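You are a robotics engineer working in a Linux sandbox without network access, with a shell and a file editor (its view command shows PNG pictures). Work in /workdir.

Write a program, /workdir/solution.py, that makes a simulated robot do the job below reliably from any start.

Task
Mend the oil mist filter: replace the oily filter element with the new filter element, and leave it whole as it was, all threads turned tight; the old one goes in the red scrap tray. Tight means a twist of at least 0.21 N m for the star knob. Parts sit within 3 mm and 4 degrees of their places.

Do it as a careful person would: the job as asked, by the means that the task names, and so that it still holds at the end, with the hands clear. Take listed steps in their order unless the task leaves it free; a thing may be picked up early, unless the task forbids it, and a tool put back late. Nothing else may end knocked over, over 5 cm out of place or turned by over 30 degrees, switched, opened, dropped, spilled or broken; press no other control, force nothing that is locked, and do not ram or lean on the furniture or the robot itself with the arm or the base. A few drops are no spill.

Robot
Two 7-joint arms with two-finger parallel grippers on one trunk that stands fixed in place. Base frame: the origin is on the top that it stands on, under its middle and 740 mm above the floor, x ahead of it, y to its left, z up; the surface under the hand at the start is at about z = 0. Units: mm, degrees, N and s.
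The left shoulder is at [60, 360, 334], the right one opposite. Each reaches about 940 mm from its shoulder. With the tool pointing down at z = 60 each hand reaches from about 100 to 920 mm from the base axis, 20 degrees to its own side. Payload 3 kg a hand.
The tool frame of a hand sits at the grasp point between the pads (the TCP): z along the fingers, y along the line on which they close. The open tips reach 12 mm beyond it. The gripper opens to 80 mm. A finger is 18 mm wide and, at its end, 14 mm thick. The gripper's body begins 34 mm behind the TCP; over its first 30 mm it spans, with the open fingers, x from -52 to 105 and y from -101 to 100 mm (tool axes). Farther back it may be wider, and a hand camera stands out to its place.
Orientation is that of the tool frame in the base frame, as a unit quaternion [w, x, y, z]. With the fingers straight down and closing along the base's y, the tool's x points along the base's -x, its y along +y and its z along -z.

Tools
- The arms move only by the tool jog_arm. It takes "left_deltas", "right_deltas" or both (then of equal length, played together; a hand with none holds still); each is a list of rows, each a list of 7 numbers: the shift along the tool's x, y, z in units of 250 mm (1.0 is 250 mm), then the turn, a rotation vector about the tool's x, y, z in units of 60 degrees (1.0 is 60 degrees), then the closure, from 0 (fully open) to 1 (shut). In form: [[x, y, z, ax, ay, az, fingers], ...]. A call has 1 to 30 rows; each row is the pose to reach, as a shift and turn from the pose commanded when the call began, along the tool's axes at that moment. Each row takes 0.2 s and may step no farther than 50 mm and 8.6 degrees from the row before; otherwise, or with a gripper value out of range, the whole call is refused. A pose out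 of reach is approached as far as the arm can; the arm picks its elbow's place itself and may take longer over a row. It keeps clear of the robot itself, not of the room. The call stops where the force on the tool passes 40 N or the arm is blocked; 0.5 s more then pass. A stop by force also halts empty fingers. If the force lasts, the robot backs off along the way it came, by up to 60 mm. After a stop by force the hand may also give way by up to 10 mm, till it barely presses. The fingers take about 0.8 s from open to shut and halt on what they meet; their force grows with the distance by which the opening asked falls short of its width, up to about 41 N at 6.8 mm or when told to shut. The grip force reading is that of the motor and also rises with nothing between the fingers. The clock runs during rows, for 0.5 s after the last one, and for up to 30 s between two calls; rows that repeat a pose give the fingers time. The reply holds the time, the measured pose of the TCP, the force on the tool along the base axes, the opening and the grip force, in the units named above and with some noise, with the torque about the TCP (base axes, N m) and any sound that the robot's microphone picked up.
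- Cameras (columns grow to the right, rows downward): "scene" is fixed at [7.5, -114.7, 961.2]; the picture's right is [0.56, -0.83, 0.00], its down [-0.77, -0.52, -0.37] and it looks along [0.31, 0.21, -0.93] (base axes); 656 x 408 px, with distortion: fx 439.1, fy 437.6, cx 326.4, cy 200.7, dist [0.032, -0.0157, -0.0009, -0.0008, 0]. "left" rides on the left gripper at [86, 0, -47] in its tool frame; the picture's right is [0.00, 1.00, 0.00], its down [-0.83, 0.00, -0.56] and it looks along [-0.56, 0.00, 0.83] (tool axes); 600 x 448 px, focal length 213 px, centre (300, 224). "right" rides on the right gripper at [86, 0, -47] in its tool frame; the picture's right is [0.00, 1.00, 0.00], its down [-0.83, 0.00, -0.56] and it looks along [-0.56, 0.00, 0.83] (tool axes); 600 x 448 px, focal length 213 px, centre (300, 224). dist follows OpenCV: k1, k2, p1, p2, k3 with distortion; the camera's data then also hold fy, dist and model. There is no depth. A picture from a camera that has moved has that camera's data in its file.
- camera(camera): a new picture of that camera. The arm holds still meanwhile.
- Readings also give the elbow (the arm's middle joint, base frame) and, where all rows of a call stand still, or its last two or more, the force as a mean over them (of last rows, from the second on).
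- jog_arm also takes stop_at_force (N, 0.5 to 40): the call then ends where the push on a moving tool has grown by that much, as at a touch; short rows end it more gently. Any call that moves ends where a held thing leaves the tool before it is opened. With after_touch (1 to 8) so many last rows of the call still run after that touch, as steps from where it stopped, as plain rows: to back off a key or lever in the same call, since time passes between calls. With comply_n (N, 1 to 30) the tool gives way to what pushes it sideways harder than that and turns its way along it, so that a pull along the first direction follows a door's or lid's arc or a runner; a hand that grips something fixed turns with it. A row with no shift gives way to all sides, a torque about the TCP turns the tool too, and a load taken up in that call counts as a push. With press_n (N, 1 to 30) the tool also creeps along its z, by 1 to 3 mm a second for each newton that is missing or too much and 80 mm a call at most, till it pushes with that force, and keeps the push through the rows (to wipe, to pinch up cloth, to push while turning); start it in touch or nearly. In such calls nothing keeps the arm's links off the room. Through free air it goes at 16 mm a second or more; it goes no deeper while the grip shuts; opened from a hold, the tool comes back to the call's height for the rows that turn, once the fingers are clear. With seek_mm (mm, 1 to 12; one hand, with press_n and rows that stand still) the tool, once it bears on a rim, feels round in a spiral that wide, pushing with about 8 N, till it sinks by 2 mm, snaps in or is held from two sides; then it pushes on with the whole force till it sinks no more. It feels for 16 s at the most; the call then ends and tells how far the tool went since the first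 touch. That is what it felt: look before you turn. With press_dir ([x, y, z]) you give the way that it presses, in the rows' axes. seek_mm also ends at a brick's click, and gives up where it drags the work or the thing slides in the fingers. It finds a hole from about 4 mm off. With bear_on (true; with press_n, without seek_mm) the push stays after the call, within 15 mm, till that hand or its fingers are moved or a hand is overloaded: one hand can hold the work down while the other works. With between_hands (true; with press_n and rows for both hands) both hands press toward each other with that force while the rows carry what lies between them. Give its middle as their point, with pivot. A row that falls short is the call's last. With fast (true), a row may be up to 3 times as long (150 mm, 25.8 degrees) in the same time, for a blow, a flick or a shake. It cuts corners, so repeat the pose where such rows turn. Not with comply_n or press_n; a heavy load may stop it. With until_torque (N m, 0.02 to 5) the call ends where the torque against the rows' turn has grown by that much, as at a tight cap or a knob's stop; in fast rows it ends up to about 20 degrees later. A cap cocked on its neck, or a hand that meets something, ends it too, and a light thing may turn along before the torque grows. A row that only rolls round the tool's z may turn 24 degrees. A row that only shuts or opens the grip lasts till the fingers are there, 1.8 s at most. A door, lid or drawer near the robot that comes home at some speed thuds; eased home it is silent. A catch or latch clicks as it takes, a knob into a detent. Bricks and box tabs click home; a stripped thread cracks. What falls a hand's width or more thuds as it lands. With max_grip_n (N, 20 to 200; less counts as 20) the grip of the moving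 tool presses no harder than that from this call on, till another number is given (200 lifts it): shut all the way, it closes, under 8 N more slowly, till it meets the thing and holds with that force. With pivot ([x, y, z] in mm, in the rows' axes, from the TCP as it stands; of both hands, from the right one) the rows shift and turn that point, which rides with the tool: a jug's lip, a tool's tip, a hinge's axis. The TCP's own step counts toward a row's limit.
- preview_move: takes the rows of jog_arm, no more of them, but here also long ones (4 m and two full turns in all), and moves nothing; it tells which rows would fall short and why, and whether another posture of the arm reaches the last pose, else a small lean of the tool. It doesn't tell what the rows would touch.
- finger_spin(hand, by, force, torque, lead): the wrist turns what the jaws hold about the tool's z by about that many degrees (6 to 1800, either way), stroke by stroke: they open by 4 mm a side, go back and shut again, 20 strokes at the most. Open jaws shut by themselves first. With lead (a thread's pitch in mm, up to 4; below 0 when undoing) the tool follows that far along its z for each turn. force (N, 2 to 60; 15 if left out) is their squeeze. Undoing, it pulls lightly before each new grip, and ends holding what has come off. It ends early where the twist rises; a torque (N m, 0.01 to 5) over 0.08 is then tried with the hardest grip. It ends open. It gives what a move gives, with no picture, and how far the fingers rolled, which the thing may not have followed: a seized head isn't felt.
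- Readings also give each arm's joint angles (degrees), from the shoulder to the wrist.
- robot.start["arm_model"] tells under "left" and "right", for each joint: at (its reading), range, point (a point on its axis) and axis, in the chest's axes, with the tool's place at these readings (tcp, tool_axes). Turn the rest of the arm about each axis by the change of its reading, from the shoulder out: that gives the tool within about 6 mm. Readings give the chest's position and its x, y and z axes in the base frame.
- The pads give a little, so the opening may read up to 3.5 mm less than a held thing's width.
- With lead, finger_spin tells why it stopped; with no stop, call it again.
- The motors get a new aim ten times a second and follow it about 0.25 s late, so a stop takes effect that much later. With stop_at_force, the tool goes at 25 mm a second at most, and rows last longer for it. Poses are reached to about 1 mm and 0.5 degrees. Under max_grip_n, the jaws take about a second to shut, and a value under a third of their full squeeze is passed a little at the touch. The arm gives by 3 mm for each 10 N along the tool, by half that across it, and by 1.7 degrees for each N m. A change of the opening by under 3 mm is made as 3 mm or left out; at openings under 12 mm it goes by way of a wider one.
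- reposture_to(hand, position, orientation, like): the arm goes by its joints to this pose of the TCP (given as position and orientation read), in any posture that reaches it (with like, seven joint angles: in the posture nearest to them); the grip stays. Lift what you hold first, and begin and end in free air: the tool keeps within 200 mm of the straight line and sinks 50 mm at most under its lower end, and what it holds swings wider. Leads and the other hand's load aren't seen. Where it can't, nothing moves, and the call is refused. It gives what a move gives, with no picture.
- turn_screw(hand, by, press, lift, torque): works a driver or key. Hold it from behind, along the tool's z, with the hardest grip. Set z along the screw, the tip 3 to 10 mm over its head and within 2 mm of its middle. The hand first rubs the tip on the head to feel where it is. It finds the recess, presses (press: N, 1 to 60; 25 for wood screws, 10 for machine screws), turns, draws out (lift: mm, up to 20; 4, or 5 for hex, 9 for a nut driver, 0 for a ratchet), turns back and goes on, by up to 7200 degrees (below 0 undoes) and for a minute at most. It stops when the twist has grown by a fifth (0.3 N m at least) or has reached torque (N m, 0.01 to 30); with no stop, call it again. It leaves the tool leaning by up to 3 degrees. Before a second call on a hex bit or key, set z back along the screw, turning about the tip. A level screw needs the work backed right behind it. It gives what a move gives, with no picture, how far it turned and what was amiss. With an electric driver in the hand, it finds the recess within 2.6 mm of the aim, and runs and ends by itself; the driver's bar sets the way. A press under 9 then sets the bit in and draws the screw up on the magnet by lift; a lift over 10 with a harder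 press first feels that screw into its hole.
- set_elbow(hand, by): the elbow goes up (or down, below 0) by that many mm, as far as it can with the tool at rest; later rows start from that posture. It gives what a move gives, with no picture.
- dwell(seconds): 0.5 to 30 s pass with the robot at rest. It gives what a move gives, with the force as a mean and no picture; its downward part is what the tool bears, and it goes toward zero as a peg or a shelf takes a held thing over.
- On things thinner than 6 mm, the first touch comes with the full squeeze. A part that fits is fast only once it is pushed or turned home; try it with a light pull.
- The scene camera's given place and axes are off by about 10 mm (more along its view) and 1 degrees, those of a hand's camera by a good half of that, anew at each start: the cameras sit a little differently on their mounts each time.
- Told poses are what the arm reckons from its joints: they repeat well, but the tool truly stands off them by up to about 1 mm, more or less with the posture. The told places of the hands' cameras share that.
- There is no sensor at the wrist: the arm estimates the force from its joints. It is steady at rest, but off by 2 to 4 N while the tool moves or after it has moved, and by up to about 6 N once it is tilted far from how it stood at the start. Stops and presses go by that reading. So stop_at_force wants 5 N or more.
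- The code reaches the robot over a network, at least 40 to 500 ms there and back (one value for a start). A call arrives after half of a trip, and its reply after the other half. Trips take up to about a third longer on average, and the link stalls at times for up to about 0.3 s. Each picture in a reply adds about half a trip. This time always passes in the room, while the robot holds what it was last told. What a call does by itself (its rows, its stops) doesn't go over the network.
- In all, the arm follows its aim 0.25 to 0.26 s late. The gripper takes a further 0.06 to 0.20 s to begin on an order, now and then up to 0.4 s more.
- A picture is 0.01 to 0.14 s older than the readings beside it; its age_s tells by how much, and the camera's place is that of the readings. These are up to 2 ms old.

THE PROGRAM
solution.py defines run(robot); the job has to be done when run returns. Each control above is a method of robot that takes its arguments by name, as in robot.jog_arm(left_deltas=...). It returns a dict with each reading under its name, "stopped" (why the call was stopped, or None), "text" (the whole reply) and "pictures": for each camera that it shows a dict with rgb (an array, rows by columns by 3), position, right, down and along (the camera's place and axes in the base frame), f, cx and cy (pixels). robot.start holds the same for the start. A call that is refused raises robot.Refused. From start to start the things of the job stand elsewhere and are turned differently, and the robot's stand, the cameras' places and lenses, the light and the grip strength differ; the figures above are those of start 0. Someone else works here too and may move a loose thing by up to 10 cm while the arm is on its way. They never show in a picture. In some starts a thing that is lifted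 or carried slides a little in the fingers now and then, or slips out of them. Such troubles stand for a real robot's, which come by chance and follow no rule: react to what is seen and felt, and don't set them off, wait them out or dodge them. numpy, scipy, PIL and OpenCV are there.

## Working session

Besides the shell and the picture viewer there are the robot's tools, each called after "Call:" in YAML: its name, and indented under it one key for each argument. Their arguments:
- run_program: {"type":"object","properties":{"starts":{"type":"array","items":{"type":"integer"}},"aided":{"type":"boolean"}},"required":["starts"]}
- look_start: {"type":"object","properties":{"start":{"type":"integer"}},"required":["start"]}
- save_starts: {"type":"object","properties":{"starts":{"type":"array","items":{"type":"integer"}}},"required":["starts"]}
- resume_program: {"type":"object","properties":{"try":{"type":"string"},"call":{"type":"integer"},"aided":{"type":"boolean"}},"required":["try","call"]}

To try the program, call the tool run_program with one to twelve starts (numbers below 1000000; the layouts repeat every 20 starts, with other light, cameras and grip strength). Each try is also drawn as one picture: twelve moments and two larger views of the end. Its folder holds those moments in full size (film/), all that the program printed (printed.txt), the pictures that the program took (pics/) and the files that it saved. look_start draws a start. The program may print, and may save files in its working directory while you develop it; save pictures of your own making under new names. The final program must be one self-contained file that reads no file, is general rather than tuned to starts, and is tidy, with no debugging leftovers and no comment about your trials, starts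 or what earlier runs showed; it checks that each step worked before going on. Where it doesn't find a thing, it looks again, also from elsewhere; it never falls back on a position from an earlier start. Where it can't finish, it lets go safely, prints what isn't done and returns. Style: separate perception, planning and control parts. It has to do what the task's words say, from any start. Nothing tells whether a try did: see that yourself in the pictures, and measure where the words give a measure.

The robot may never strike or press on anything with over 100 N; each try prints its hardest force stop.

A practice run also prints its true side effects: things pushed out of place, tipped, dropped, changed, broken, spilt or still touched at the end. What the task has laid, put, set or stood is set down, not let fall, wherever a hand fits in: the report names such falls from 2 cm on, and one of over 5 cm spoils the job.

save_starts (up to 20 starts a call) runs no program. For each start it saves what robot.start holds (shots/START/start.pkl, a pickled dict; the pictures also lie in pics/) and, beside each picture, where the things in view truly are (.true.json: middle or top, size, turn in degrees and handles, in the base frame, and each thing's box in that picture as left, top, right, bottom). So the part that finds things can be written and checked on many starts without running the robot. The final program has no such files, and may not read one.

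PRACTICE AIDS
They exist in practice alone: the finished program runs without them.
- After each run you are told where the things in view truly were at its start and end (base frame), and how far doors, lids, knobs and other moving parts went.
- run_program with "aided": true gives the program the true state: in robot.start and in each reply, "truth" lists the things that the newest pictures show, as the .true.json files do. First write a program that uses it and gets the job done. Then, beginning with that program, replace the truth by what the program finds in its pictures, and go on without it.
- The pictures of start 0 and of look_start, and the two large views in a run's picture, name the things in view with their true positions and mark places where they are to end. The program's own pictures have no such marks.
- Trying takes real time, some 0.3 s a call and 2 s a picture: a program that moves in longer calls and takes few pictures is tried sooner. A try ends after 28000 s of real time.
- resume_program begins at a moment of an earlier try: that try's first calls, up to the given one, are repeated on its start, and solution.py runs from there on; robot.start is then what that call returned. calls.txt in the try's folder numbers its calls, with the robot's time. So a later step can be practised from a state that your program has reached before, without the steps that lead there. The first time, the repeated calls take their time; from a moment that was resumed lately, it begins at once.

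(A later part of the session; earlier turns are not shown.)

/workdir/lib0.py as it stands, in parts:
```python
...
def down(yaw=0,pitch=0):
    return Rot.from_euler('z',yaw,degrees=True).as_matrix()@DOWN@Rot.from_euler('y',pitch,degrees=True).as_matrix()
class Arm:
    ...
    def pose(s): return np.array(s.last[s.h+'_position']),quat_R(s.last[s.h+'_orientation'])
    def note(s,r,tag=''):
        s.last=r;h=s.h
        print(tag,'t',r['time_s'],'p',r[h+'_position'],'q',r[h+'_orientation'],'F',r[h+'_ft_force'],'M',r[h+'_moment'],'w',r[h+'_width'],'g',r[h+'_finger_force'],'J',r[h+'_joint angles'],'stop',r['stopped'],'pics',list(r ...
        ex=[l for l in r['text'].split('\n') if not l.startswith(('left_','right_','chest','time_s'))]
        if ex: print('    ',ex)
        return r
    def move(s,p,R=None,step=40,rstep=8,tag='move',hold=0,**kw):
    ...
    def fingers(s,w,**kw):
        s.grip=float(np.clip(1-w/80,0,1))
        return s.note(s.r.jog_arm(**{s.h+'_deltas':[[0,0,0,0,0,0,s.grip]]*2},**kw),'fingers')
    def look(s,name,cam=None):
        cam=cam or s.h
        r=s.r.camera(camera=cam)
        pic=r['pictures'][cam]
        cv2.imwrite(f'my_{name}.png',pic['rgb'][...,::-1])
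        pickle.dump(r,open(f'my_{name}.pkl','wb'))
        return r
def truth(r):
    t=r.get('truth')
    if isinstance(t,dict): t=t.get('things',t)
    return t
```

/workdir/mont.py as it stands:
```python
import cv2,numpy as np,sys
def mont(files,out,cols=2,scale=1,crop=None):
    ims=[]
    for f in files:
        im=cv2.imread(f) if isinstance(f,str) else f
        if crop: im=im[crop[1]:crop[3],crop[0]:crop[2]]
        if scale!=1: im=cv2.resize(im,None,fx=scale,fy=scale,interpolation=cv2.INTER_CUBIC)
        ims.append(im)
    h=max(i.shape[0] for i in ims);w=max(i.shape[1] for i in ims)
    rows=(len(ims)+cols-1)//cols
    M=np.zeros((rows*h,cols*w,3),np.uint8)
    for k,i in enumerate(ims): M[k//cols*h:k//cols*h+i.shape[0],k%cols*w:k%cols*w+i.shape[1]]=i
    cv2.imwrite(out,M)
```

View /workdir/v/a.png

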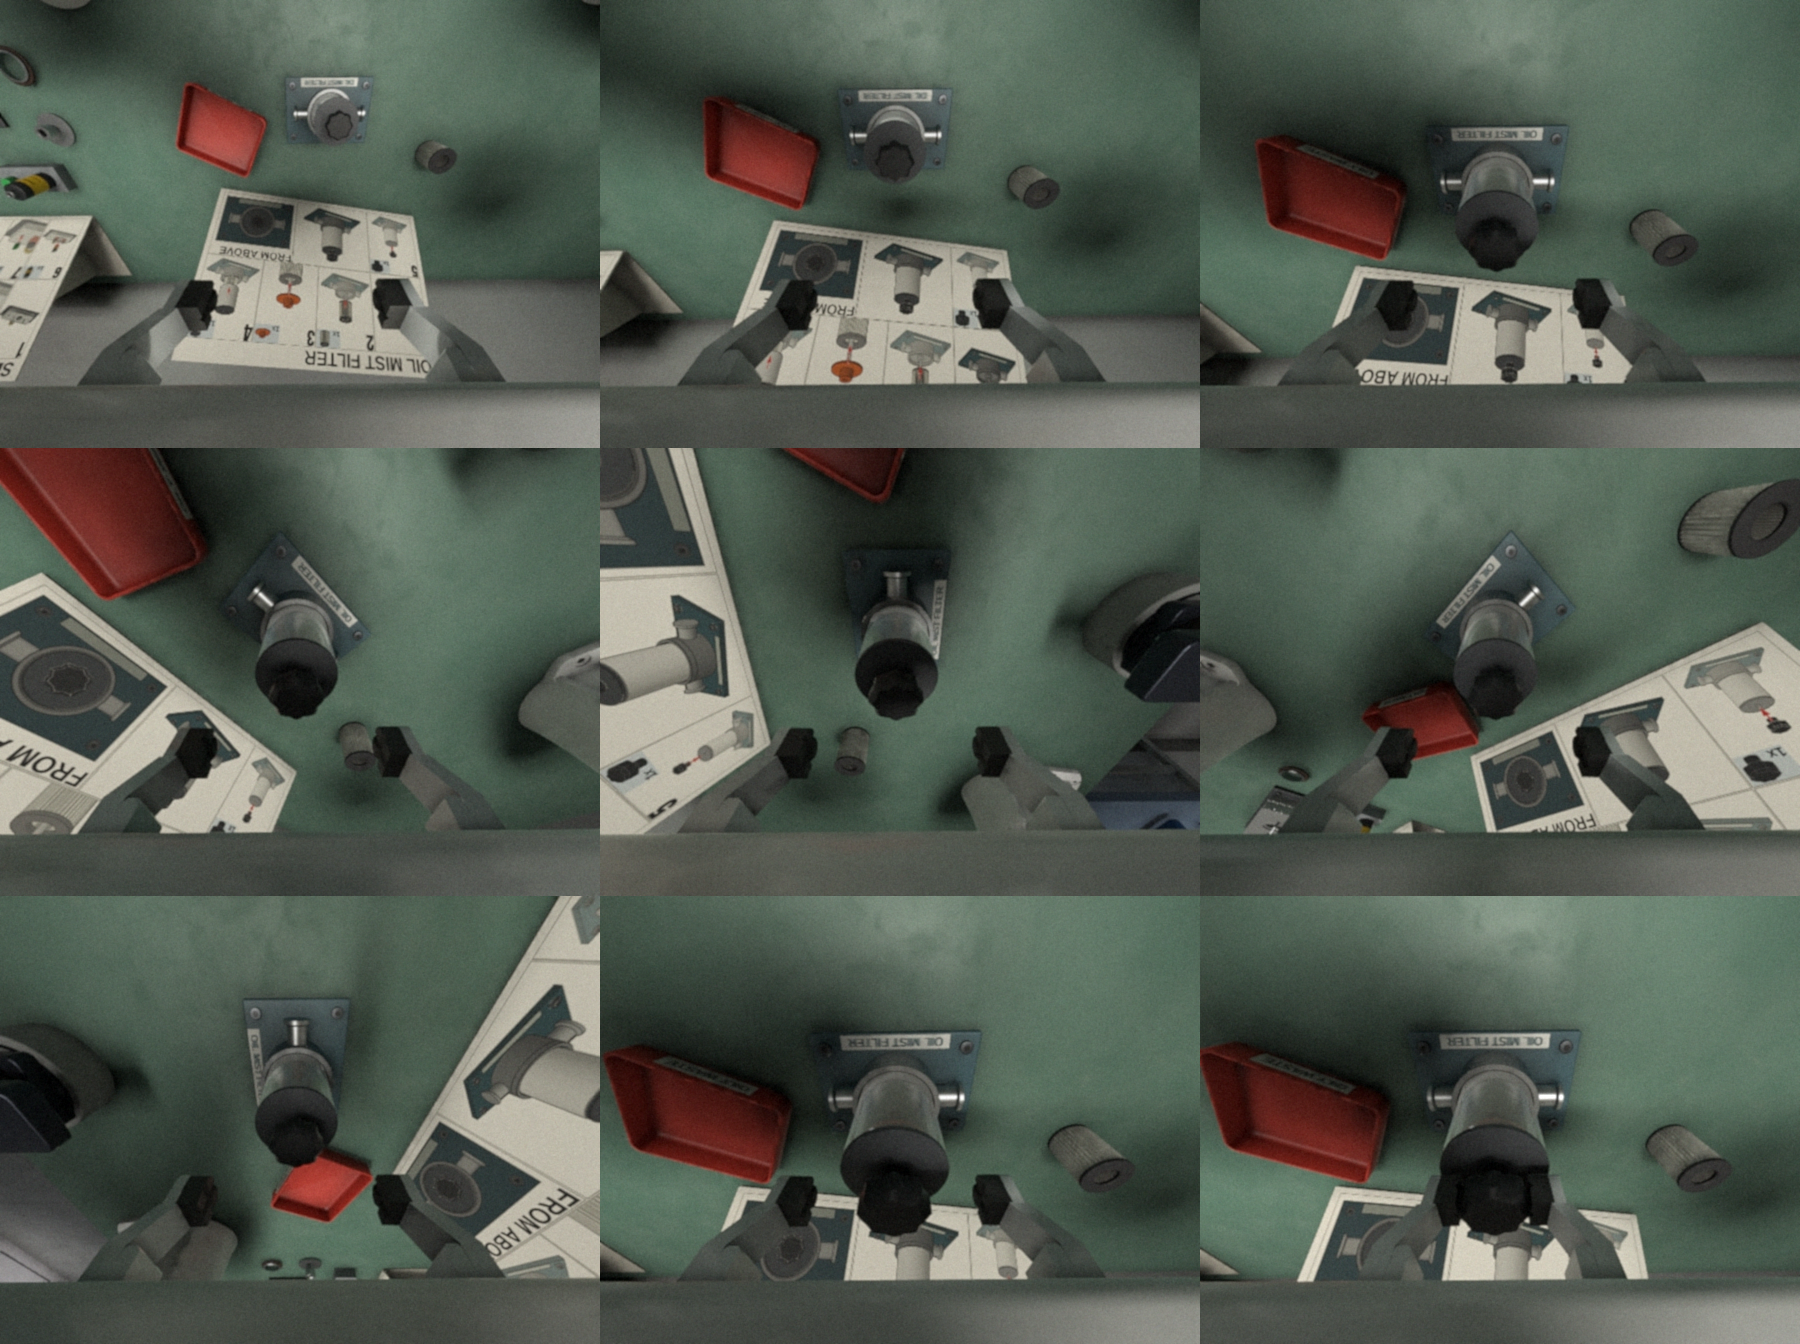

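View /workdir/runs/002_start0/film.png

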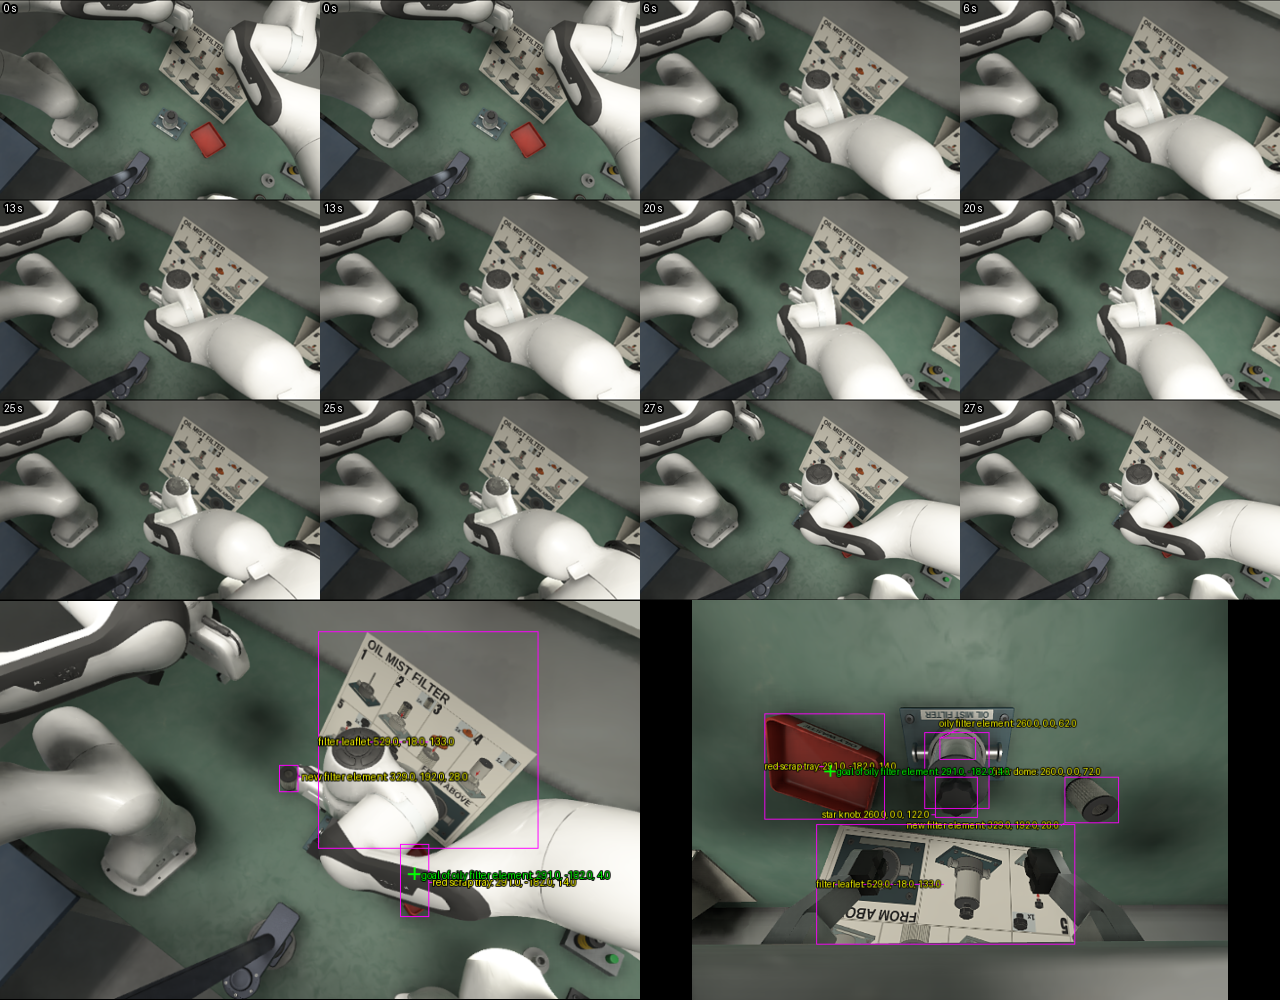

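```bash
cd /workdir; cat >> lib0.py <<'E'
def show(r):
    for t in truth(r) or []:
        if 'leaflet' in t['name'] or 'tray' in t['name']: continue
        print('     T',t['name'],t.get('centre'),t.get('yaw'),t.get('tilt'),t.get('foot_top_z'))
E
sed -i "s/ex=\[l for l in r\['text'\].split('\\\\n') if not l.startswith(('left_','right_','chest','time_s'))\]/ex=[l for l in r['text'].split('\\\\n') if not l.startswith(('left_','right_','chest','time_s','left joints allow','right joints allow'))]/; s/,'pics',list(r.get('pictures',{})))/)/" lib0.py
cat > e1.py <<'E'
def run(robot):
    a=Arm(robot,'right'); b=Arm(robot,'left')
    b.move([300,330,380],down())
    a.last=b.last
    a.move([300,-50,350],down())
    a.move([260,0,170],down())
    a.move([260,0,129],down(0));
    for k in range(8):
        r=robot.finger_spin(hand='right',by=-360,lead=-1.0,torque=1.0,force=25)
        a.note(r,'spin')
        print([ (k,v) for k,v in r.items() if not k.startswith(('left_','right_','chest','text','truth'))])
        show(a.look(f's{k}'))
        if r['right_finger_force']>5: break
E
cat lib0.py e1.py > solution.py
```

```text
(no output)
```

Call:
run_program:
  starts: [0]
  aided: true

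```text
start 0: the program ran to its end; ended at 225 s after 18 calls; force stops 0; side effects: mf knob is still touched; picture: runs/003_start0/film.png
truly, at the start (base frame, mm): new filter element middle [329.0, 192.0, 28.0], turned 135.0 degrees; filter dome middle [260.0, 0.0, 72.0], turned -90.0 degrees; star knob middle [260.0, 0.0, 122.0], turned -90.0 degrees; oily filter element middle [260.0, 0.0, 62.0], turned -90.0 degrees; tray top [291.0, -182.0, 4.0], turned -116.0 degrees; filter leaflet middle [529.0, -18.0, 133.0], turned -100.0 degrees; red scrap tray middle [291.0, -182.0, 14.0], turned -116.0 degrees
truly, at the end (base frame, mm): new filter element middle [329.0, 192.0, 28.0], turned 135.0 degrees; pressure disc middle [260.0, 0.0, 95.0], turned -90.0 degrees; filter dome middle [260.0, 0.0, 72.0], turned -90.0 degrees; star knob middle [261.0, 0.0, 134.0], turned 151.0 degrees; oily filter element middle [260.0, 0.0, 62.0], turned -90.0 degrees; tray top [291.0, -182.0, 4.0], turned -116.0 degrees; red scrap tray middle [291.0, -182.0, 14.0], turned -116.0 degrees; filter leaflet middle [529.0, -18.0, 133.0], turned -100.0 degrees
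led: -360.0', 'strokes: 3']
[('stopped', None), ('time_s', 136.7), ('fingers rolled', -360.0), ('strokes', 3), ('pictures', {})]
     T new filter element [329.0, 192.0, 28.0] 135.0 0 [0.0, 56.0]
     T pressure disc [260.0, 0.0, 95.0] -90.0 0 [85.0, 105.0]
     T filter dome [260.0, 0.0, 72.0] -90.0 0 [34.0, 110.0]
     T star knob [260.0, 0.0, 126.0] -90.0 0 [113.0, 139.0]
     T oily filter element [260.0, 0.0, 62.0] -90.0 0 [34.0, 90.0]
spin t 171.1 p [260.6, 0.2, 132.7] q [0.006, 1.0, 0.01, -0.01] F [-1.4, 0.0, 0.0] M [-0.13, -0.19, -0.1] w 50.5 g 0.1 J [30.0, 0.5, 30.7, 153.3, 1.0, 27.6, -121.4] stop None
     ['fingers rolled: -360.0', 'strokes: 3']
[('stopped', None), ('time_s', 171.1), ('fingers rolled', -360.0), ('strokes', 3), ('pictures', {})]
     T new filter element [329.0, 192.0, 28.0] 135.0 0 [0.0, 56.0]
     T pressure disc [260.0, 0.0, 95.0] -90.0 0 [85.0, 105.0]
     T filter dome [260.0, 0.0, 72.0] -90.0 0 [34.0, 110.0]
     T star knob [260.0, 0.0, 127.0] -90.0 0 [114.0, 140.0]
     T oily filter element [260.0, 0.0, 62.0] -90.0 0 [34.0, 90.0]
spin t 206.9 p [259.9, 0.1, 133.7] q [0.007, 1.0, 0.012, -0.009] F [1.6, 0.7, -0.6] M [0.03, 0.14, 0.03] w 50.5 g 0.1 J [29.9, 0.2, 31.0, 153.4, 0.9, 27.7, -121.3] stop None
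     ['fingers rolled: -360.0', 'strokes: 3']
[('stopped', None), ('time_s', 206.9), ('fingers rolled', -360.0), ('strokes', 3), ('pictures', {})]
     T new filter element [329.0, 192.0, 28.0] 135.0 0 [0.0, 56.0]
     T pressure disc [260.0, 0.0, 95.0] -90.0 0 [85.0, 105.0]
     T filter dome [260.0, 0.0, 72.0] -90.0 0 [34.0, 110.0]
     T star knob [260.0, 0.0, 128.0] -89.0 0 [115.0, 141.0]
     T oily filter element [260.0, 0.0, 62.0] -90.0 0 [34.0, 90.0]
spin t 225.3 p [260.6, 0.5, 139.7] q [-0.001, 0.86, 0.51, -0.011] F [1.0, 0.5, -0.8] M [-0.02, 0.19, -0.09] w 32.4 g 22.4 J [30.1, -0.9, 30.9, 153.4, 2.4, 28.4, -182.5] stop it has come off its thread and is still held
     ['fingers rolled: -240.0', 'strokes: 2', 'stopped: it has come off its thread and is still held']
[('stopped', 'it has come off its thread and is still held'), ('time_s', 225.3), ('fingers rolled', -240.0), ('strokes', 2), ('pictures', {})]
     T new filter element [329.0, 192.0, 28.0] 135.0 0 [0.0, 56.0]
     T pressure disc [260.0, 0.0, 95.0] -90.0 0 [85.0, 105.0]
     T filter dome [260.0, 0.0, 72.0] -90.0 0 [34.0, 110.0]
     T star knob [261.0, 0.0, 134.0] 151.0 3 [120.0, 148.0]
     T oily filter element [260.0, 0.0, 62.0] -90.0 0 [34.0, 90.0]
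```

```bash
cd /workdir; grep -v "T new\|T pres\|T filter\|T oily" runs/003_start0/printed.txt | head -24; python3 -c "
from mont import *
mont([f'runs/003_start0/my_s{n}.png' for n in (0,3,5,6)],'v/a.png',4,2,(180,100,420,400))"
```

```text
move t 1.9 p [300.0, 329.9, 379.6] q [0.001, 0.001, 1.0, -0.002] F [-0.3, -3.1, 0.3] M [0.41, 0.07, 0.08] w 79.9 g 0.1 J [11.9, -61.6, -3.6, 159.3, -3.0, 82.1, 10.5] stop None
move t 3.5 p [299.8, -50.5, 349.9] q [0.002, 0.001, 1.0, -0.001] F [1.8, 0.0, 2.2] M [0.19, 0.25, -0.01] w 79.9 g 0.0 J [27.8, -30.8, 22.1, 144.2, 12.1, 65.1, 42.1] stop None
move t 5.2 p [259.3, 0.5, 170.6] q [-0.003, 0.0, 1.0, 0.002] F [1.0, 0.0, -2.3] M [0.04, 0.07, 0.15] w 79.9 g 0.0 J [27.0, -7.5, 35.2, 153.6, 8.6, 32.8, 54.7] stop None
move t 6.3 p [260.0, -0.1, 128.8] q [0.0, 0.0, 1.0, -0.001] F [1.6, 2.0, -0.1] M [-0.18, 0.2, -0.02] w 79.9 g 0.0 J [24.9, 1.0, 35.8, 154.1, -1.5, 25.2, 62.0] stop None
spin t 32.6 p [259.9, 0.0, 129.3] q [-0.004, 1.0, 0.0, 0.004] F [2.1, -0.7, -0.2] M [0.04, 0.27, -0.03] w 50.5 g 0.1 J [24.3, 0.7, 36.5, 154.5, -1.4, 24.4, -118.0] stop None
     ['fingers rolled: -360.0', 'strokes: 3']
[('stopped', None), ('time_s', 32.6), ('fingers rolled', -360.0), ('strokes', 3), ('pictures', {})]
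     T star knob [260.0, 0.0, 123.0] -90.0 0 [110.0, 136.0]
spin t 67.2 p [260.3, 0.1, 129.9] q [-0.009, 1.0, 0.002, 0.002] F [0.2, 0.4, 0.2] M [-0.15, -0.16, -0.04] w 50.5 g 0.1 J [27.1, 0.4, 33.7, 154.9, 0.4, 23.7, -119.8] stop None
     ['fingers rolled: -360.0', 'strokes: 3']
[('stopped', None), ('time_s', 67.2), ('fingers rolled', -360.0), ('strokes', 3), ('pictures', {})]
     T star knob [260.0, 0.0, 124.0] -91.0 0 [111.0, 137.0]
spin t 102.0 p [260.0, 0.0, 130.7] q [-0.009, 1.0, 0.005, -0.003] F [0.1, 1.3, 0.5] M [-0.06, 0.04, 0.08] w 50.5 g 0.1 J [28.8, 0.3, 32.1, 154.7, 1.4, 24.3, -121.0] stop None
     ['fingers rolled: -360.0', 'strokes: 3']
[('stopped', None), ('time_s', 102.0), ('fingers rolled', -360.0), ('strokes', 3), ('pictures', {})]
     T star knob [260.0, 0.0, 125.0] -90.0 0 [112.0, 138.0]
spin t 136.7 p [259.7, 0.0, 131.8] q [-0.004, 1.0, 0.008, -0.006] F [-0.7, 1.2, 1.3] M [-0.02, -0.15, -0.11] w 50.2 g 0.1 J [29.8, 0.3, 31.0, 154.2, 1.5, 25.6, -121.5] stop None
     ['fingers rolled: -360.0', 'strokes: 3']
[('stopped', None), ('time_s', 136.7), ('fingers rolled', -360.0), ('strokes', 3), ('pictures', {})]
     T star knob [260.0, 0.0, 126.0] -90.0 0 [113.0, 139.0]
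spin t 171.1 p [260.6, 0.2, 132.7] q [0.006, 1.0, 0.01, -0.01] F [-1.4, 0.0, 0.0] M [-0.13, -0.19, -0.1] w 50.5 g 0.1 J [30.0, 0.5, 30.7, 153.3, 1.0, 27.6, -121.4] stop None
     ['fingers rolled: -360.0', 'strokes: 3']
[('stopped', None), ('time_s', 171.1), ('fingers rolled', -360.0), ('strokes', 3), ('pictures', {})]
     T star knob [260.0, 0.0, 127.0] -90.0 0 [114.0, 140.0]
```

View /workdir/v/a.png

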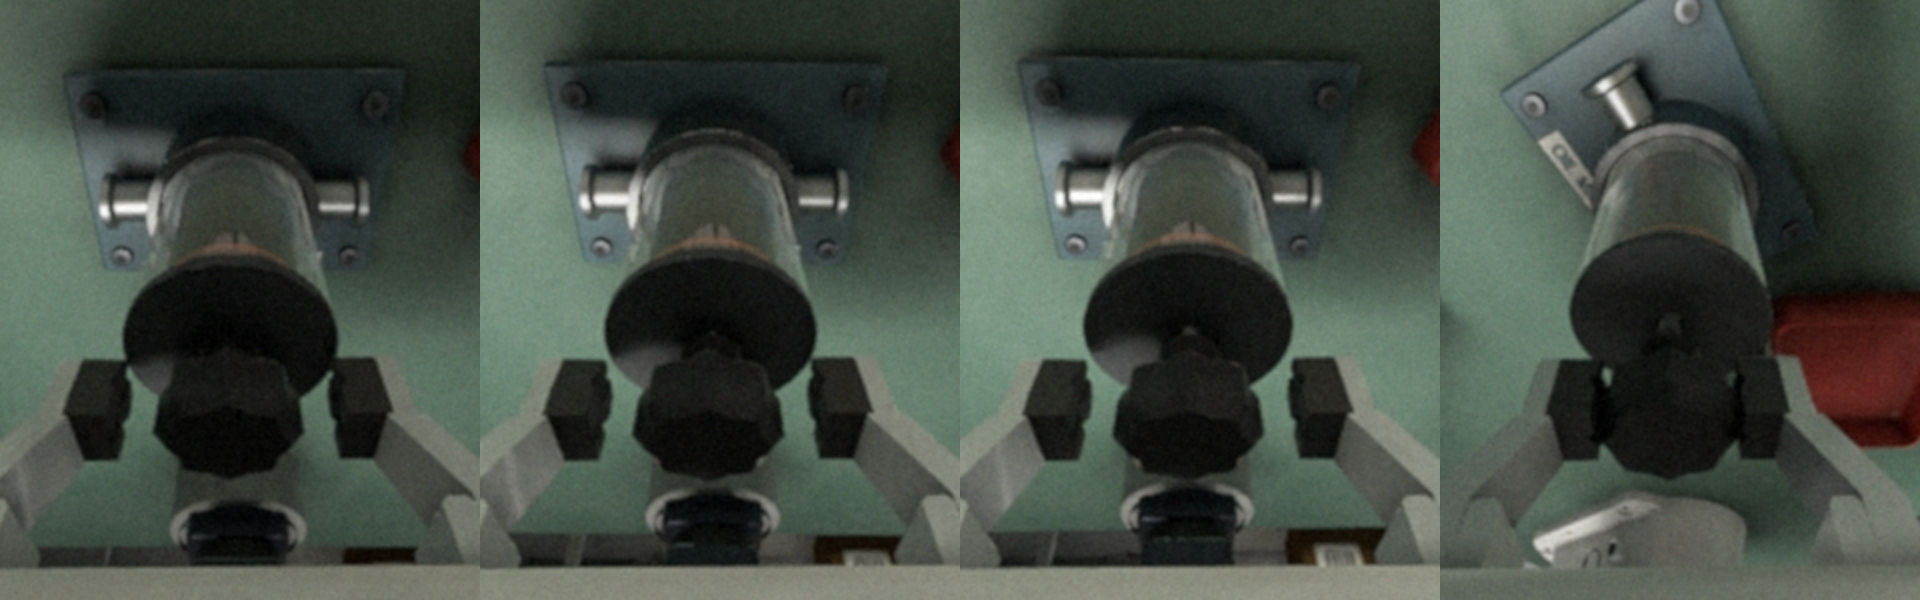

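```bash
cd /workdir; cat >> lib0.py <<'E'
def yaw_of(R): return np.degrees(np.arctan2(-R[1,0],-R[0,0]))
def turn(a,p,yaw0,by,dz=0,step=20,tag='turn',**kw):
    p0,R0=a.pose()
    n=int(np.ceil(abs(by)/step))
    rows=[]
    for k in range(1,n+1):
        rows.append([0,0,-dz*k/n/250,0,0,-by*k/n/60,a.grip])
    return a.note(a.r.jog_arm(**{a.h+'_deltas':[[float(x) for x in r] for r in rows]},**kw),tag)
E
cat > e1.py <<'E'
def run(robot):
    a=Arm(robot,'right'); b=Arm(robot,'left')
    b.move([300,330,380],down())
    a.last=b.last
    a.move([300,-50,350],down())
    a.move([260,0,170],down())
    a.move([260,0,129],down(0));a.move([260,0,129],down(0));
    a.fingers(0)
    a.note(robot.dwell(seconds=0.6),'dwell')
    for k in range(10):
        turn(a,None,0,1.5 if k<6 else 6)
    show(a.look('k0'))
    a.fingers(50)
    a.move([260,0,129],down(-45+33));
    z=129
    for k in range(10):
        a.fingers(0)
        turn(a,None,0,225,dz=225/360)
        z+=225/360
        r=a.look(f'k{k+1}');show(r)
        a.fingers(50)
        turn(a,None,0,-225)
        a.move([260,0,z],down(-45+33));
E
cat lib0.py e1.py > solution.py
```

```text
(no output)
```

Call:
run_program:
  starts: [0]
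  aided: true

```text
start 0: the program ran to its end; ended at 116 s after 80 calls; force stops 0; side effects: none; picture: runs/004_start0/film.png
truly, at the start (base frame, mm): new filter element middle [329.0, 192.0, 28.0], turned 135.0 degrees; filter dome middle [260.0, 0.0, 72.0], turned -90.0 degrees; star knob middle [260.0, 0.0, 122.0], turned -90.0 degrees; oily filter element middle [260.0, 0.0, 62.0], turned -90.0 degrees; tray top [291.0, -182.0, 4.0], turned -116.0 degrees; filter leaflet middle [529.0, -18.0, 133.0], turned -100.0 degrees; red scrap tray middle [291.0, -182.0, 14.0], turned -116.0 degrees
truly, at the end (base frame, mm): new filter element middle [329.0, 192.0, 28.0], turned 135.0 degrees; pressure disc middle [260.0, 0.0, 95.0], turned -90.0 degrees; filter dome middle [260.0, 0.0, 72.0], turned -90.0 degrees; star knob middle [260.0, 0.0, 128.0], turned 33.0 degrees; oily filter element middle [260.0, 0.0, 62.0], turned -90.0 degrees; tray top [291.0, -182.0, 4.0], turned -116.0 degrees; red scrap tray middle [291.0, -182.0, 14.0], turned -116.0 degrees; filter leaflet middle [529.0, -18.0, 133.0], turned -100.0 degrees
, -1.4] M [0.03, 0.22, -0.06] w 50.2 g 0.0 J [29.6, -0.1, 31.4, 154.3, 0.4, 25.8, 72.1] stop None
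fingers t 98.2 p [259.5, 0.3, 133.4] q [-0.001, 0.103, 0.995, 0.0] F [-1.7, -1.4, -0.2] M [0.02, 0.13, -0.08] w 31.3 g 41.3 J [29.6, -0.1, 31.4, 154.2, 0.4, 25.8, 72.4] stop None
turn t 101.2 p [260.3, 0.2, 133.9] q [0.003, 0.958, 0.287, 0.0] F [-0.5, -2.5, 1.8] M [0.14, -0.11, 0.07] w 31.3 g 41.0 J [30.5, -0.1, 30.4, 154.0, -0.3, 26.3, -152.1] stop None
     T new filter element [329.0, 192.0, 28.0] 135.0 0 [0.0, 56.0]
     T pressure disc [260.0, 0.0, 95.0] -90.0 0 [85.0, 105.0]
     T filter dome [260.0, 0.0, 72.0] -90.0 0 [34.0, 110.0]
     T star knob [260.0, 0.0, 128.0] 168.0 0 [115.0, 141.0]
     T oily filter element [260.0, 0.0, 62.0] -90.0 0 [34.0, 90.0]
fingers t 102.7 p [260.2, 0.1, 133.9] q [0.002, 0.958, 0.286, 0.0] F [0.0, 0.0, 1.1] M [-0.09, 0.07, 0.05] w 50.2 g 0.0 J [30.5, -0.1, 30.5, 154.0, -0.3, 26.2, -152.1] stop None
turn t 105.6 p [260.1, -0.2, 134.3] q [0.0, 0.106, 0.994, -0.003] F [2.5, 1.8, 0.4] M [-0.2, 0.37, 0.07] w 50.2 g 0.1 J [29.8, -0.2, 31.2, 154.0, -0.1, 26.5, 73.2] stop None
move t 106.4 p [259.8, 0.5, 134.4] q [-0.003, 0.098, 0.995, 0.001] F [2.2, 2.4, 0.7] M [-0.28, 0.28, 0.11] w 50.2 g 0.1 J [29.8, -0.2, 31.2, 154.0, 1.0, 26.3, 71.4] stop None
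fingers t 107.7 p [259.8, -0.0, 134.4] q [-0.001, 0.099, 0.995, 0.002] F [1.0, 0.7, 1.3] M [-0.35, 0.21, 0.05] w 32.1 g 41.1 J [29.8, -0.4, 31.2, 154.3, 0.8, 25.8, 71.7] stop None
turn t 110.7 p [260.1, 0.5, 135.4] q [-0.001, 0.958, 0.287, 0.0] F [1.2, 1.5, -0.4] M [-0.19, 0.13, 0.13] w 32.1 g 41.5 J [31.1, -0.4, 29.9, 154.2, 0.6, 26.2, -152.9] stop None
     T new filter element [329.0, 192.0, 28.0] 135.0 0 [0.0, 56.0]
     T pressure disc [260.0, 0.0, 95.0] -90.0 0 [85.0, 105.0]
     T filter dome [260.0, 0.0, 72.0] -90.0 0 [34.0, 110.0]
     T star knob [260.0, 0.0, 129.0] 33.0 0 [116.0, 142.0]
     T oily filter element [260.0, 0.0, 62.0] -90.0 0 [34.0, 90.0]
fingers t 111.9 p [260.1, 0.5, 135.3] q [-0.001, 0.958, 0.287, 0.0] F [1.2, 1.5, -0.4] M [-0.18, 0.12, 0.12] w 50.2 g 0.1 J [31.1, -0.4, 29.9, 154.2, 0.7, 26.1, -153.0] stop None
turn t 115.1 p [260.2, 0.3, 135.9] q [-0.002, 0.102, 0.995, 0.002] F [1.0, -0.1, -1.4] M [0.06, -0.01, 0.0] w 50.2 g 0.0 J [29.7, -0.5, 31.4, 154.2, 1.1, 26.1, 71.8] stop None
move t 115.8 p [259.9, 0.5, 134.6] q [0.002, 0.105, 0.995, -0.002] F [0.7, 0.3, 0.6] M [-0.05, 0.0, 0.07] w 50.2 g 0.1 J [29.7, -0.2, 31.4, 154.0, -0.3, 26.3, 73.2] stop None
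```

```bash
cd /workdir; grep -v "T new\|T pres\|T filter\|T oily" runs/004_start0/printed.txt | cut -c1-190 | head -50; grep "T star" runs/004_start0/printed.txt
```

```text
move t 1.9 p [300.0, 329.9, 379.6] q [0.001, 0.001, 1.0, -0.002] F [-0.3, -3.1, 0.3] M [0.41, 0.07, 0.08] w 79.9 g 0.1 J [11.9, -61.6, -3.6, 159.3, -3.0, 82.1, 10.5] stop None
move t 3.5 p [299.8, -50.5, 349.9] q [0.002, 0.001, 1.0, -0.001] F [1.8, 0.0, 2.2] M [0.19, 0.25, -0.01] w 79.9 g 0.0 J [27.8, -30.8, 22.1, 144.2, 12.1, 65.1, 42.1] stop None
move t 5.2 p [259.3, 0.5, 170.6] q [-0.003, 0.0, 1.0, 0.002] F [1.0, 0.0, -2.3] M [0.04, 0.07, 0.15] w 79.9 g 0.0 J [27.0, -7.5, 35.2, 153.6, 8.6, 32.8, 54.7] stop None
move t 6.3 p [260.0, -0.1, 128.8] q [0.0, 0.0, 1.0, -0.001] F [1.6, 2.0, -0.1] M [-0.18, 0.2, -0.02] w 79.9 g 0.0 J [24.9, 1.0, 35.8, 154.1, -1.5, 25.2, 62.0] stop None
move t 7.1 p [260.4, -0.1, 129.0] q [0.0, 0.0, 1.0, -0.001] F [1.2, 1.4, -0.4] M [-0.14, 0.19, -0.02] w 79.9 g 0.0 J [24.8, 1.0, 35.8, 154.1, -1.5, 25.2, 61.9] stop None
fingers t 8.8 p [260.4, 0.1, 129.0] q [0.0, 0.0, 1.0, -0.002] F [1.7, 2.9, -0.3] M [-0.21, 0.21, -0.03] w 32.1 g 40.6 J [24.9, 1.0, 35.8, 154.0, -1.6, 25.4, 62.1] stop None
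dwell t 10.0 p [260.4, 0.1, 129.0] q [0.0, 0.0, 1.0, -0.003] F [1.3, 2.5, -0.3] M [-0.19, 0.22, -0.02] w 32.1 g 41.0 J [24.9, 1.0, 35.8, 154.0, -1.7, 25.4, 62.1] stop None
turn t 10.7 p [260.4, 0.1, 129.0] q [0.0, -0.012, 1.0, -0.003] F [-1.2, 0.0, 0.7] M [-0.04, 0.01, -0.12] w 32.1 g 40.7 J [24.8, 1.0, 35.8, 154.0, -1.7, 25.5, 60.8] stop None
turn t 11.5 p [260.4, 0.1, 129.0] q [0.0, -0.025, 1.0, -0.003] F [0.2, 1.5, 0.3] M [-0.09, 0.1, -0.15] w 32.1 g 41.4 J [24.8, 1.0, 35.8, 154.0, -1.8, 25.5, 59.4] stop None
turn t 12.2 p [260.4, 0.1, 129.0] q [0.0, -0.039, 0.999, -0.003] F [-1.1, 2.6, 1.5] M [-0.24, 0.0, -0.05] w 32.1 g 41.0 J [24.8, 1.0, 35.8, 154.0, -1.8, 25.5, 57.8] stop None
turn t 13.0 p [260.4, 0.1, 129.0] q [0.0, -0.051, 0.999, -0.003] F [2.1, 0.8, 1.9] M [-0.04, 0.33, -0.06] w 32.1 g 40.6 J [24.8, 1.0, 35.9, 154.0, -1.8, 25.4, 56.4] stop None
turn t 13.7 p [260.4, 0.1, 129.0] q [0.0, -0.066, 0.998, -0.003] F [0.8, 1.5, 0.6] M [-0.14, 0.22, -0.11] w 32.1 g 40.6 J [24.8, 1.0, 35.9, 154.0, -1.8, 25.4, 54.7] stop None
turn t 14.5 p [260.3, 0.1, 129.0] q [0.0, -0.077, 0.997, -0.003] F [1.3, 0.2, -1.6] M [-0.07, 0.24, -0.1] w 32.1 g 41.2 J [24.7, 1.0, 35.9, 154.0, -1.8, 25.4, 53.5] stop None
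turn t 15.2 p [260.3, 0.2, 129.0] q [0.0, -0.13, 0.991, -0.002] F [0.4, 1.2, 0.2] M [-0.08, 0.18, -0.15] w 32.1 g 40.7 J [24.7, 1.0, 36.0, 154.0, -1.9, 25.4, 47.4] stop None
turn t 16.0 p [260.3, 0.2, 129.0] q [0.001, -0.183, 0.983, -0.003] F [0.8, 1.2, 0.3] M [-0.02, 0.19, 0.09] w 32.1 g 40.7 J [24.6, 1.0, 36.1, 154.0, -1.9, 25.4, 41.3] stop None
turn t 16.8 p [260.3, 0.3, 129.1] q [0.001, -0.234, 0.972, -0.002] F [0.1, 0.5, -0.1] M [-0.02, -0.01, 0.05] w 32.1 g 41.0 J [24.5, 1.0, 36.1, 154.0, -1.9, 25.3, 35.4] stop None
turn t 17.5 p [260.3, 0.3, 129.1] q [0.001, -0.285, 0.959, -0.002] F [1.2, -0.5, 1.4] M [0.02, 0.2, 0.16] w 32.1 g 40.8 J [24.4, 1.0, 36.2, 154.0, -2.0, 25.3, 29.4] stop None
     T star knob [260.0, 0.0, 123.0] -57.0 0 [110.0, 136.0]
fingers t 18.8 p [260.3, 0.3, 129.0] q [0.001, -0.284, 0.959, -0.003] F [1.3, -0.8, 1.4] M [0.03, 0.2, 0.13] w 50.2 g 0.0 J [24.4, 1.0, 36.2, 154.0, -2.0, 25.3, 29.4] stop None
move t 20.5 p [260.0, 0.2, 129.1] q [-0.001, 0.105, 0.994, 0.004] F [0.3, -1.0, -0.5] M [0.05, 0.14, 0.05] w 50.2 g 0.1 J [25.4, 0.8, 35.3, 154.4, -0.3, 24.6, 73.1] stop None
fingers t 21.9 p [260.0, 0.0, 129.1] q [-0.001, 0.105, 0.994, 0.005] F [-0.3, -1.0, 0.0] M [-0.03, 0.05, 0.04] w 31.3 g 41.2 J [25.4, 0.8, 35.3, 154.5, -0.2, 24.5, 72.9] stop None
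turn t 24.8 p [259.8, 0.0, 129.7] q [0.001, 0.958, 0.287, 0.0] F [2.0, 1.6, 0.5] M [-0.37, 0.15, 0.09] w 31.3 g 40.5 J [23.2, 0.8, 37.5, 154.1, -1.2, 25.4, -151.5] stop None
     T star knob [260.0, 0.0, 123.0] 168.0 0 [110.0, 136.0]
fingers t 26.1 p [259.9, -0.1, 129.7] q [-0.003, 0.958, 0.286, -0.002] F [-0.1, -0.2, -1.8] M [-0.02, -0.03, 0.03] w 50.2 g 0.0 J [23.2, 0.7, 37.5, 154.3, 0.0, 25.0, -152.5] stop None
turn t 29.0 p [260.1, 0.2, 129.8] q [-0.001, 0.107, 0.994, 0.001] F [1.2, 0.0, 0.7] M [-0.02, -0.02, -0.07] w 50.2 g 0.1 J [26.6, 0.7, 34.1, 154.3, -0.7, 25.1, 73.7] stop None
move t 29.8 p [260.1, 0.2, 129.8] q [-0.001, 0.103, 0.995, 0.002] F [1.2, 0.3, 1.2] M [-0.06, -0.03, -0.05] w 50.2 g 0.1 J [26.6, 0.7, 34.1, 154.3, -0.7, 25.0, 73.2] stop None
fingers t 31.1 p [260.1, 0.1, 129.8] q [-0.001, 0.103, 0.995, 0.001] F [1.3, -0.7, 1.7] M [0.05, 0.01, -0.07] w 32.1 g 40.7 J [26.6, 0.7, 34.1, 154.3, -0.6, 25.0, 73.1] stop None
turn t 34.1 p [259.8, 0.0, 130.5] q [0.001, 0.958, 0.287, 0.0] F [-0.6, 1.5, 1.7] M [0.01, -0.07, 0.02] w 32.1 g 41.0 J [24.8, 0.6, 36.0, 154.2, -1.0, 25.4, -151.6] stop None
     T star knob [260.0, 0.0, 124.0] 33.0 0 [111.0, 137.0]
fingers t 35.5 p [259.8, -0.1, 130.5] q [0.0, 0.958, 0.287, 0.0] F [-0.5, 1.6, 2.0] M [-0.02, -0.04, 0.03] w 50.2 g 0.1 J [24.8, 0.6, 36.0, 154.3, -0.7, 25.3, -151.8] stop None
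turn t 38.5 p [259.9, -0.7, 130.2] q [0.001, 0.106, 0.994, 0.0] F [2.1, 0.5, -1.3] M [0.11, 0.08, 0.11] w 50.2 g 0.1 J [27.5, 0.5, 33.3, 154.4, -0.8, 25.2, 73.7] stop None
move t 39.2 p [260.0, 0.9, 130.5] q [0.001, 0.102, 0.995, 0.0] F [2.0, 0.0, -0.6] M [0.15, 0.05, 0.08] w 50.2 g 0.0 J [27.5, 0.7, 33.3, 154.1, -1.0, 25.3, 73.5] stop None
fingers t 40.6 p [259.8, 0.1, 130.2] q [0.0, 0.098, 0.995, -0.001] F [0.4, -1.7, 0.4] M [-0.03, 0.04, 0.12] w 31.3 g 41.0 J [27.5, 0.6, 33.3, 154.2, -0.9, 25.4, 73.0] stop None
turn t 43.5 p [259.9, -0.1, 130.8] q [-0.001, 0.957, 0.291, 0.0] F [1.5, -1.4, 0.7] M [0.18, 0.24, -0.17] w 31.3 g 40.6 J [25.9, 0.5, 34.9, 154.2, -0.6, 25.3, -152.4] stop None
     T star knob [260.0, 0.0, 124.0] -101.0 0 [111.0, 137.0]
fingers t 44.8 p [259.9, -0.1, 130.7] q [-0.001, 0.957, 0.29, 0.0] F [1.5, -1.4, 0.2] M [0.18, 0.23, -0.19] w 50.2 g 0.1 J [25.9, 0.5, 34.9, 154.2, -0.6, 25.3, -152.4] stop None
turn t 47.7 p [260.1, 0.1, 131.2] q [0.0, 0.103, 0.995, 0.001] F [1.3, 0.8, 1.0] M [0.11, 0.18, -0.05] w 50.2 g 0.0 J [28.3, 0.4, 32.5, 154.2, -0.5, 25.3, 73.1] stop None
move t 48.5 p [260.1, 0.5, 130.0] q [-0.001, 0.099, 0.995, 0.001] F [2.0, 1.9, 1.6] M [-0.04, 0.22, -0.05] w 50.2 g 0.0 J [28.3, 0.7, 32.5, 154.2, -0.6, 25.1, 72.8] stop None
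fingers t 49.8 p [260.1, -0.0, 129.9] q [-0.001, 0.099, 0.995, 0.0] F [1.2, 0.7, 1.2] M [-0.01, 0.21, -0.02] w 32.1 g 41.6 J [28.3, 0.7, 32.5, 154.2, -0.7, 25.2, 72.8] stop None
turn t 52.8 p [259.8, -0.0, 130.5] q [0.0, 0.958, 0.287, 0.001] F [1.4, -1.4, 0.7] M [0.1, 0.25, -0.29] w 32.1 g 40.5 J [27.0, 0.5, 33.8, 154.3, -0.8, 25.3, -151.8] stop None
     T star knob [260.0, 0.0, 125.0] 123.0 0 [112.0, 138.0]
fingers t 54.0 p [259.8, -0.0, 130.5] q [0.0, 0.958, 0.286, 0.001] F [-0.1, -0.9, 0.4] M [0.09, 0.1, -0.21] w 50.2 g 0.0 J [27.0, 0.5, 33.8, 154.3, -0.8, 25.3, -151.8] stop None
turn t 57.0 p [260.2, 0.4, 130.5] q [0.0, 0.103, 0.995, 0.0] F [2.1, -0.4, -0.8] M [-0.03, 0.09, -0.07] w 50.2 g 0.0 J [29.0, 0.6, 31.9, 154.1, -0.7, 25.3, 73.3] stop None
move t 57.7 p [260.0, 0.4, 132.0] q [0.0, 0.102, 0.995, 0.0] F [1.9, 1.9, -0.3] M [-0.34, 0.07, -0.1] w 50.2 g 0.0 J [29.0, 0.3, 31.9, 154.2, -0.3, 25.6, 72.8] stop None
fingers t 59.6 p [259.9, 0.1, 131.9] q [0.0, 0.101, 0.995, 0.0] F [2.2, 1.9, -0.8] M [-0.33, 0.09, -0.07] w 31.3 g 41.0 J [29.0, 0.3, 31.9, 154.2, -0.3, 25.5, 72.8] stop None
turn t 62.5 p [260.2, 0.1, 132.5] q [0.0, 0.958, 0.288, 0.0] F [0.9, 1.3, 0.7] M [-0.16, 0.19, -0.14] w 31.3 g 40.9 J [28.4, 0.2, 32.5, 154.2, -0.3, 25.6, -152.3] stop None
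     T star knob [260.0, 0.0, 126.0] -12.0 0 [113.0, 139.0]
fingers t 63.8 p [260.1, 0.1, 132.5] q [0.0, 0.958, 0.287, 0.0] F [1.2, 0.9, 0.5] M [-0.16, 0.2, -0.09] w 50.2 g 0.1 J [28.4, 0.2, 32.5, 154.2, -0.3, 25.6, -152.3] stop None
turn t 66.7 p [260.0, -0.2, 133.0] q [0.0, 0.105, 0.994, 0.003] F [1.6, 1.3, 0.8] M [-0.22, 0.14, -0.12] w 50.2 g 0.0 J [29.1, -0.1, 31.8, 154.4, 0.4, 25.4, 72.7] stop None
move t 67.5 p [260.2, -0.1, 132.0] q [-0.001, 0.102, 0.995, -0.003] F [0.0, -0.1, 1.0] M [-0.04, -0.02, -0.11] w 50.2 g 0.1 J [29.1, 0.3, 31.8, 154.0, -0.6, 26.2, 73.1] stop None
     T star knob [260.0, 0.0, 123.0] -57.0 0 [110.0, 136.0]
     T star knob [260.0, 0.0, 123.0] 168.0 0 [110.0, 136.0]
     T star knob [260.0, 0.0, 124.0] 33.0 0 [111.0, 137.0]
     T star knob [260.0, 0.0, 124.0] -101.0 0 [111.0, 137.0]
     T star knob [260.0, 0.0, 125.0] 123.0 0 [112.0, 138.0]
     T star knob [260.0, 0.0, 126.0] -12.0 0 [113.0, 139.0]
     T star knob [260.0, 0.0, 126.0] -146.0 0 [113.0, 139.0]
     T star knob [260.0, 0.0, 127.0] 78.0 0 [114.0, 140.0]
     T star knob [260.0, 0.0, 128.0] -57.0 0 [115.0, 141.0]
     T star knob [260.0, 0.0, 128.0] 168.0 0 [115.0, 141.0]
     T star knob [260.0, 0.0, 129.0] 33.0 0 [116.0, 142.0]
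```

```bash
cd /workdir; cat > lib0.py <<'E'
import numpy as np, cv2, pickle, json
from scipy.spatial.transform import Rotation as Rot
np.set_printoptions(precision=2,suppress=True,linewidth=200)
def quat_R(q): return Rot.from_quat([q[1],q[2],q[3],q[0]]).as_matrix()
DOWN=np.diag([-1.,1,-1])
def down(yaw=0,pitch=0):
    return Rot.from_euler('z',yaw,degrees=True).as_matrix()@DOWN@Rot.from_euler('y',pitch,degrees=True).as_matrix()
def yaw_of(R): return np.degrees(np.arctan2(R[0,1]*-1,R[1,1]))
class Arm:
    def __init__(s,robot,hand):
        s.r=robot;s.h=hand;s.last=robot.start;s.grip=1-robot.start[hand+'_width']/80 if robot.start[hand+'_width']<78 else 0.;s.n=0
        if robot.start[hand+'_finger_force']>10: s.grip=1.
        s.sync();s.q=False
    def sync(s): s.p,s.R=s.pose()
    def pose(s): return np.array(s.last[s.h+'_position']),quat_R(s.last[s.h+'_orientation'])
    def note(s,r,tag=''):
        s.last=r;h=s.h
        p,R=s.pose()
        if not s.q or r['stopped']:
            print(tag,'t',r['time_s'],'p',p,'e',p-s.p,'er',Rot.from_matrix(R@s.R.T).as_rotvec(degrees=True),'F',r[h+'_ft_force'],'M',r[h+'_moment'],'w',r[h+'_width'],'g',r[h+'_finger_force'])
            ex=[l for l in r['text'].split('\n') if not l.startswith(('left_','right_','chest','time_s','left joints allow','right joints allow'))]
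            if ex: print('    ',ex)
        return r
    def rows(s,rows,tag,**kw):
        r=s.r.jog_arm(**{s.h+'_deltas':[[float(x) for x in r] for r in rows]},**kw)
        l=np.array(rows[-1],float)
        s.p=s.p+s.R@l[:3]*250; s.R=s.R@Rot.from_rotvec(l[3:6]*60,degrees=True).as_matrix()
        s.note(r,tag)
        if r['stopped'] or 'press_n' in kw: s.sync()
        return r
    def move(s,p,R=None,step=40,rstep=8,tag='move',hold=0,**kw):
        p0,R0=s.p,s.R
        if R is None: R=R0
        d=R0.T@(np.array(p)-p0); w=Rot.from_matrix(R0.T@R).as_rotvec(degrees=True)
        n=max(1,int(np.ceil(max(np.linalg.norm(d)/step,np.linalg.norm(w)/rstep))))
        if n+hold>30:
            s.move((p0+np.array(p))/2,R0@Rot.from_rotvec(w/2,degrees=True).as_matrix(),step,rstep,tag,**kw)
            return s.move(p,R,step,rstep,tag,hold,**kw)
        rows=[[*(d*k/n/250),*(w*k/n/60),s.grip] for k in range(1,n+1)]
        rows+=[rows[-1]]*hold
        return s.rows(rows,tag,**kw)
    def rel(s,d,**kw): return s.move(s.p+np.array(d,float),**kw)
    def turn(s,by,dz=0,step=20,tag='turn',hold=0,**kw):
        n=int(np.ceil(abs(by)/step))
        rows=[[0,0,-dz*k/n/250,0,0,-by*k/n/60,s.grip] for k in range(1,n+1)]
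        return s.rows(rows+[rows[-1]]*hold,tag,**kw)
    def fingers(s,w,**kw):
        s.grip=float(np.clip(1-w/80,0,1))
        return s.rows([[0,0,0,0,0,0,s.grip]]*2,'fingers',**kw)
    def dwell(s,t=0.6): return s.note(s.r.dwell(seconds=t),'dwell')
    def look(s,name,cam=None):
        cam=cam or s.h
        r=s.r.camera(camera=cam)
        pic=r['pictures'][cam]
        cv2.imwrite(f'my_{name}.png',pic['rgb'][...,::-1])
        r=dict(r);r['arm']=s.last
        pickle.dump(r,open(f'my_{name}.pkl','wb'))
        return r
def truth(r):
    t=r.get('truth')
    if isinstance(t,dict): t=t.get('things',t)
    return t
def show(r,only=''):
    print('     T',' | '.join(f"{t['name'].split()[0]} {t.get('centre')} y{t.get('yaw')} t{t.get('tilt')} z{t.get('foot_top_z')}" for t in truth(r) or [] if 'centre' in t and any(k in t['name'] for k in (only.split() or ['element','dome','disc','knob']))))
E
cat > e1.py <<'E'
def run(robot):
    a=Arm(robot,'right'); b=Arm(robot,'left')
    b.move([300,330,380],down())
    a.last=b.last
    a.move([300,-50,350],down())
    a.move([260,0,170],down())
    a.dwell(1);a.dwell(3)
    for k in range(5): a.rel([0.2,0,0])
    for k in range(5): a.rel([-0.2,0,0])
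    a.rel([10,0,0],step=2,hold=2);a.rel([-10,0,0],step=2,hold=2);a.rel([0,10,0],step=2,hold=2);a.rel([0,-10,0],step=2,hold=2)
    a.move([260,0,129],down(0),step=5)
    a.fingers(0)
    a.dwell()
    for k in range(24):
        a.turn(-2 if k<10 else -5,hold=2)
        if k%6==5: show(a.look('t'),'knob')
    a.fingers(50)
    show(a.look('t'),'knob')
E
cat lib0.py e1.py > solution.py
```

```text
(no output)
```

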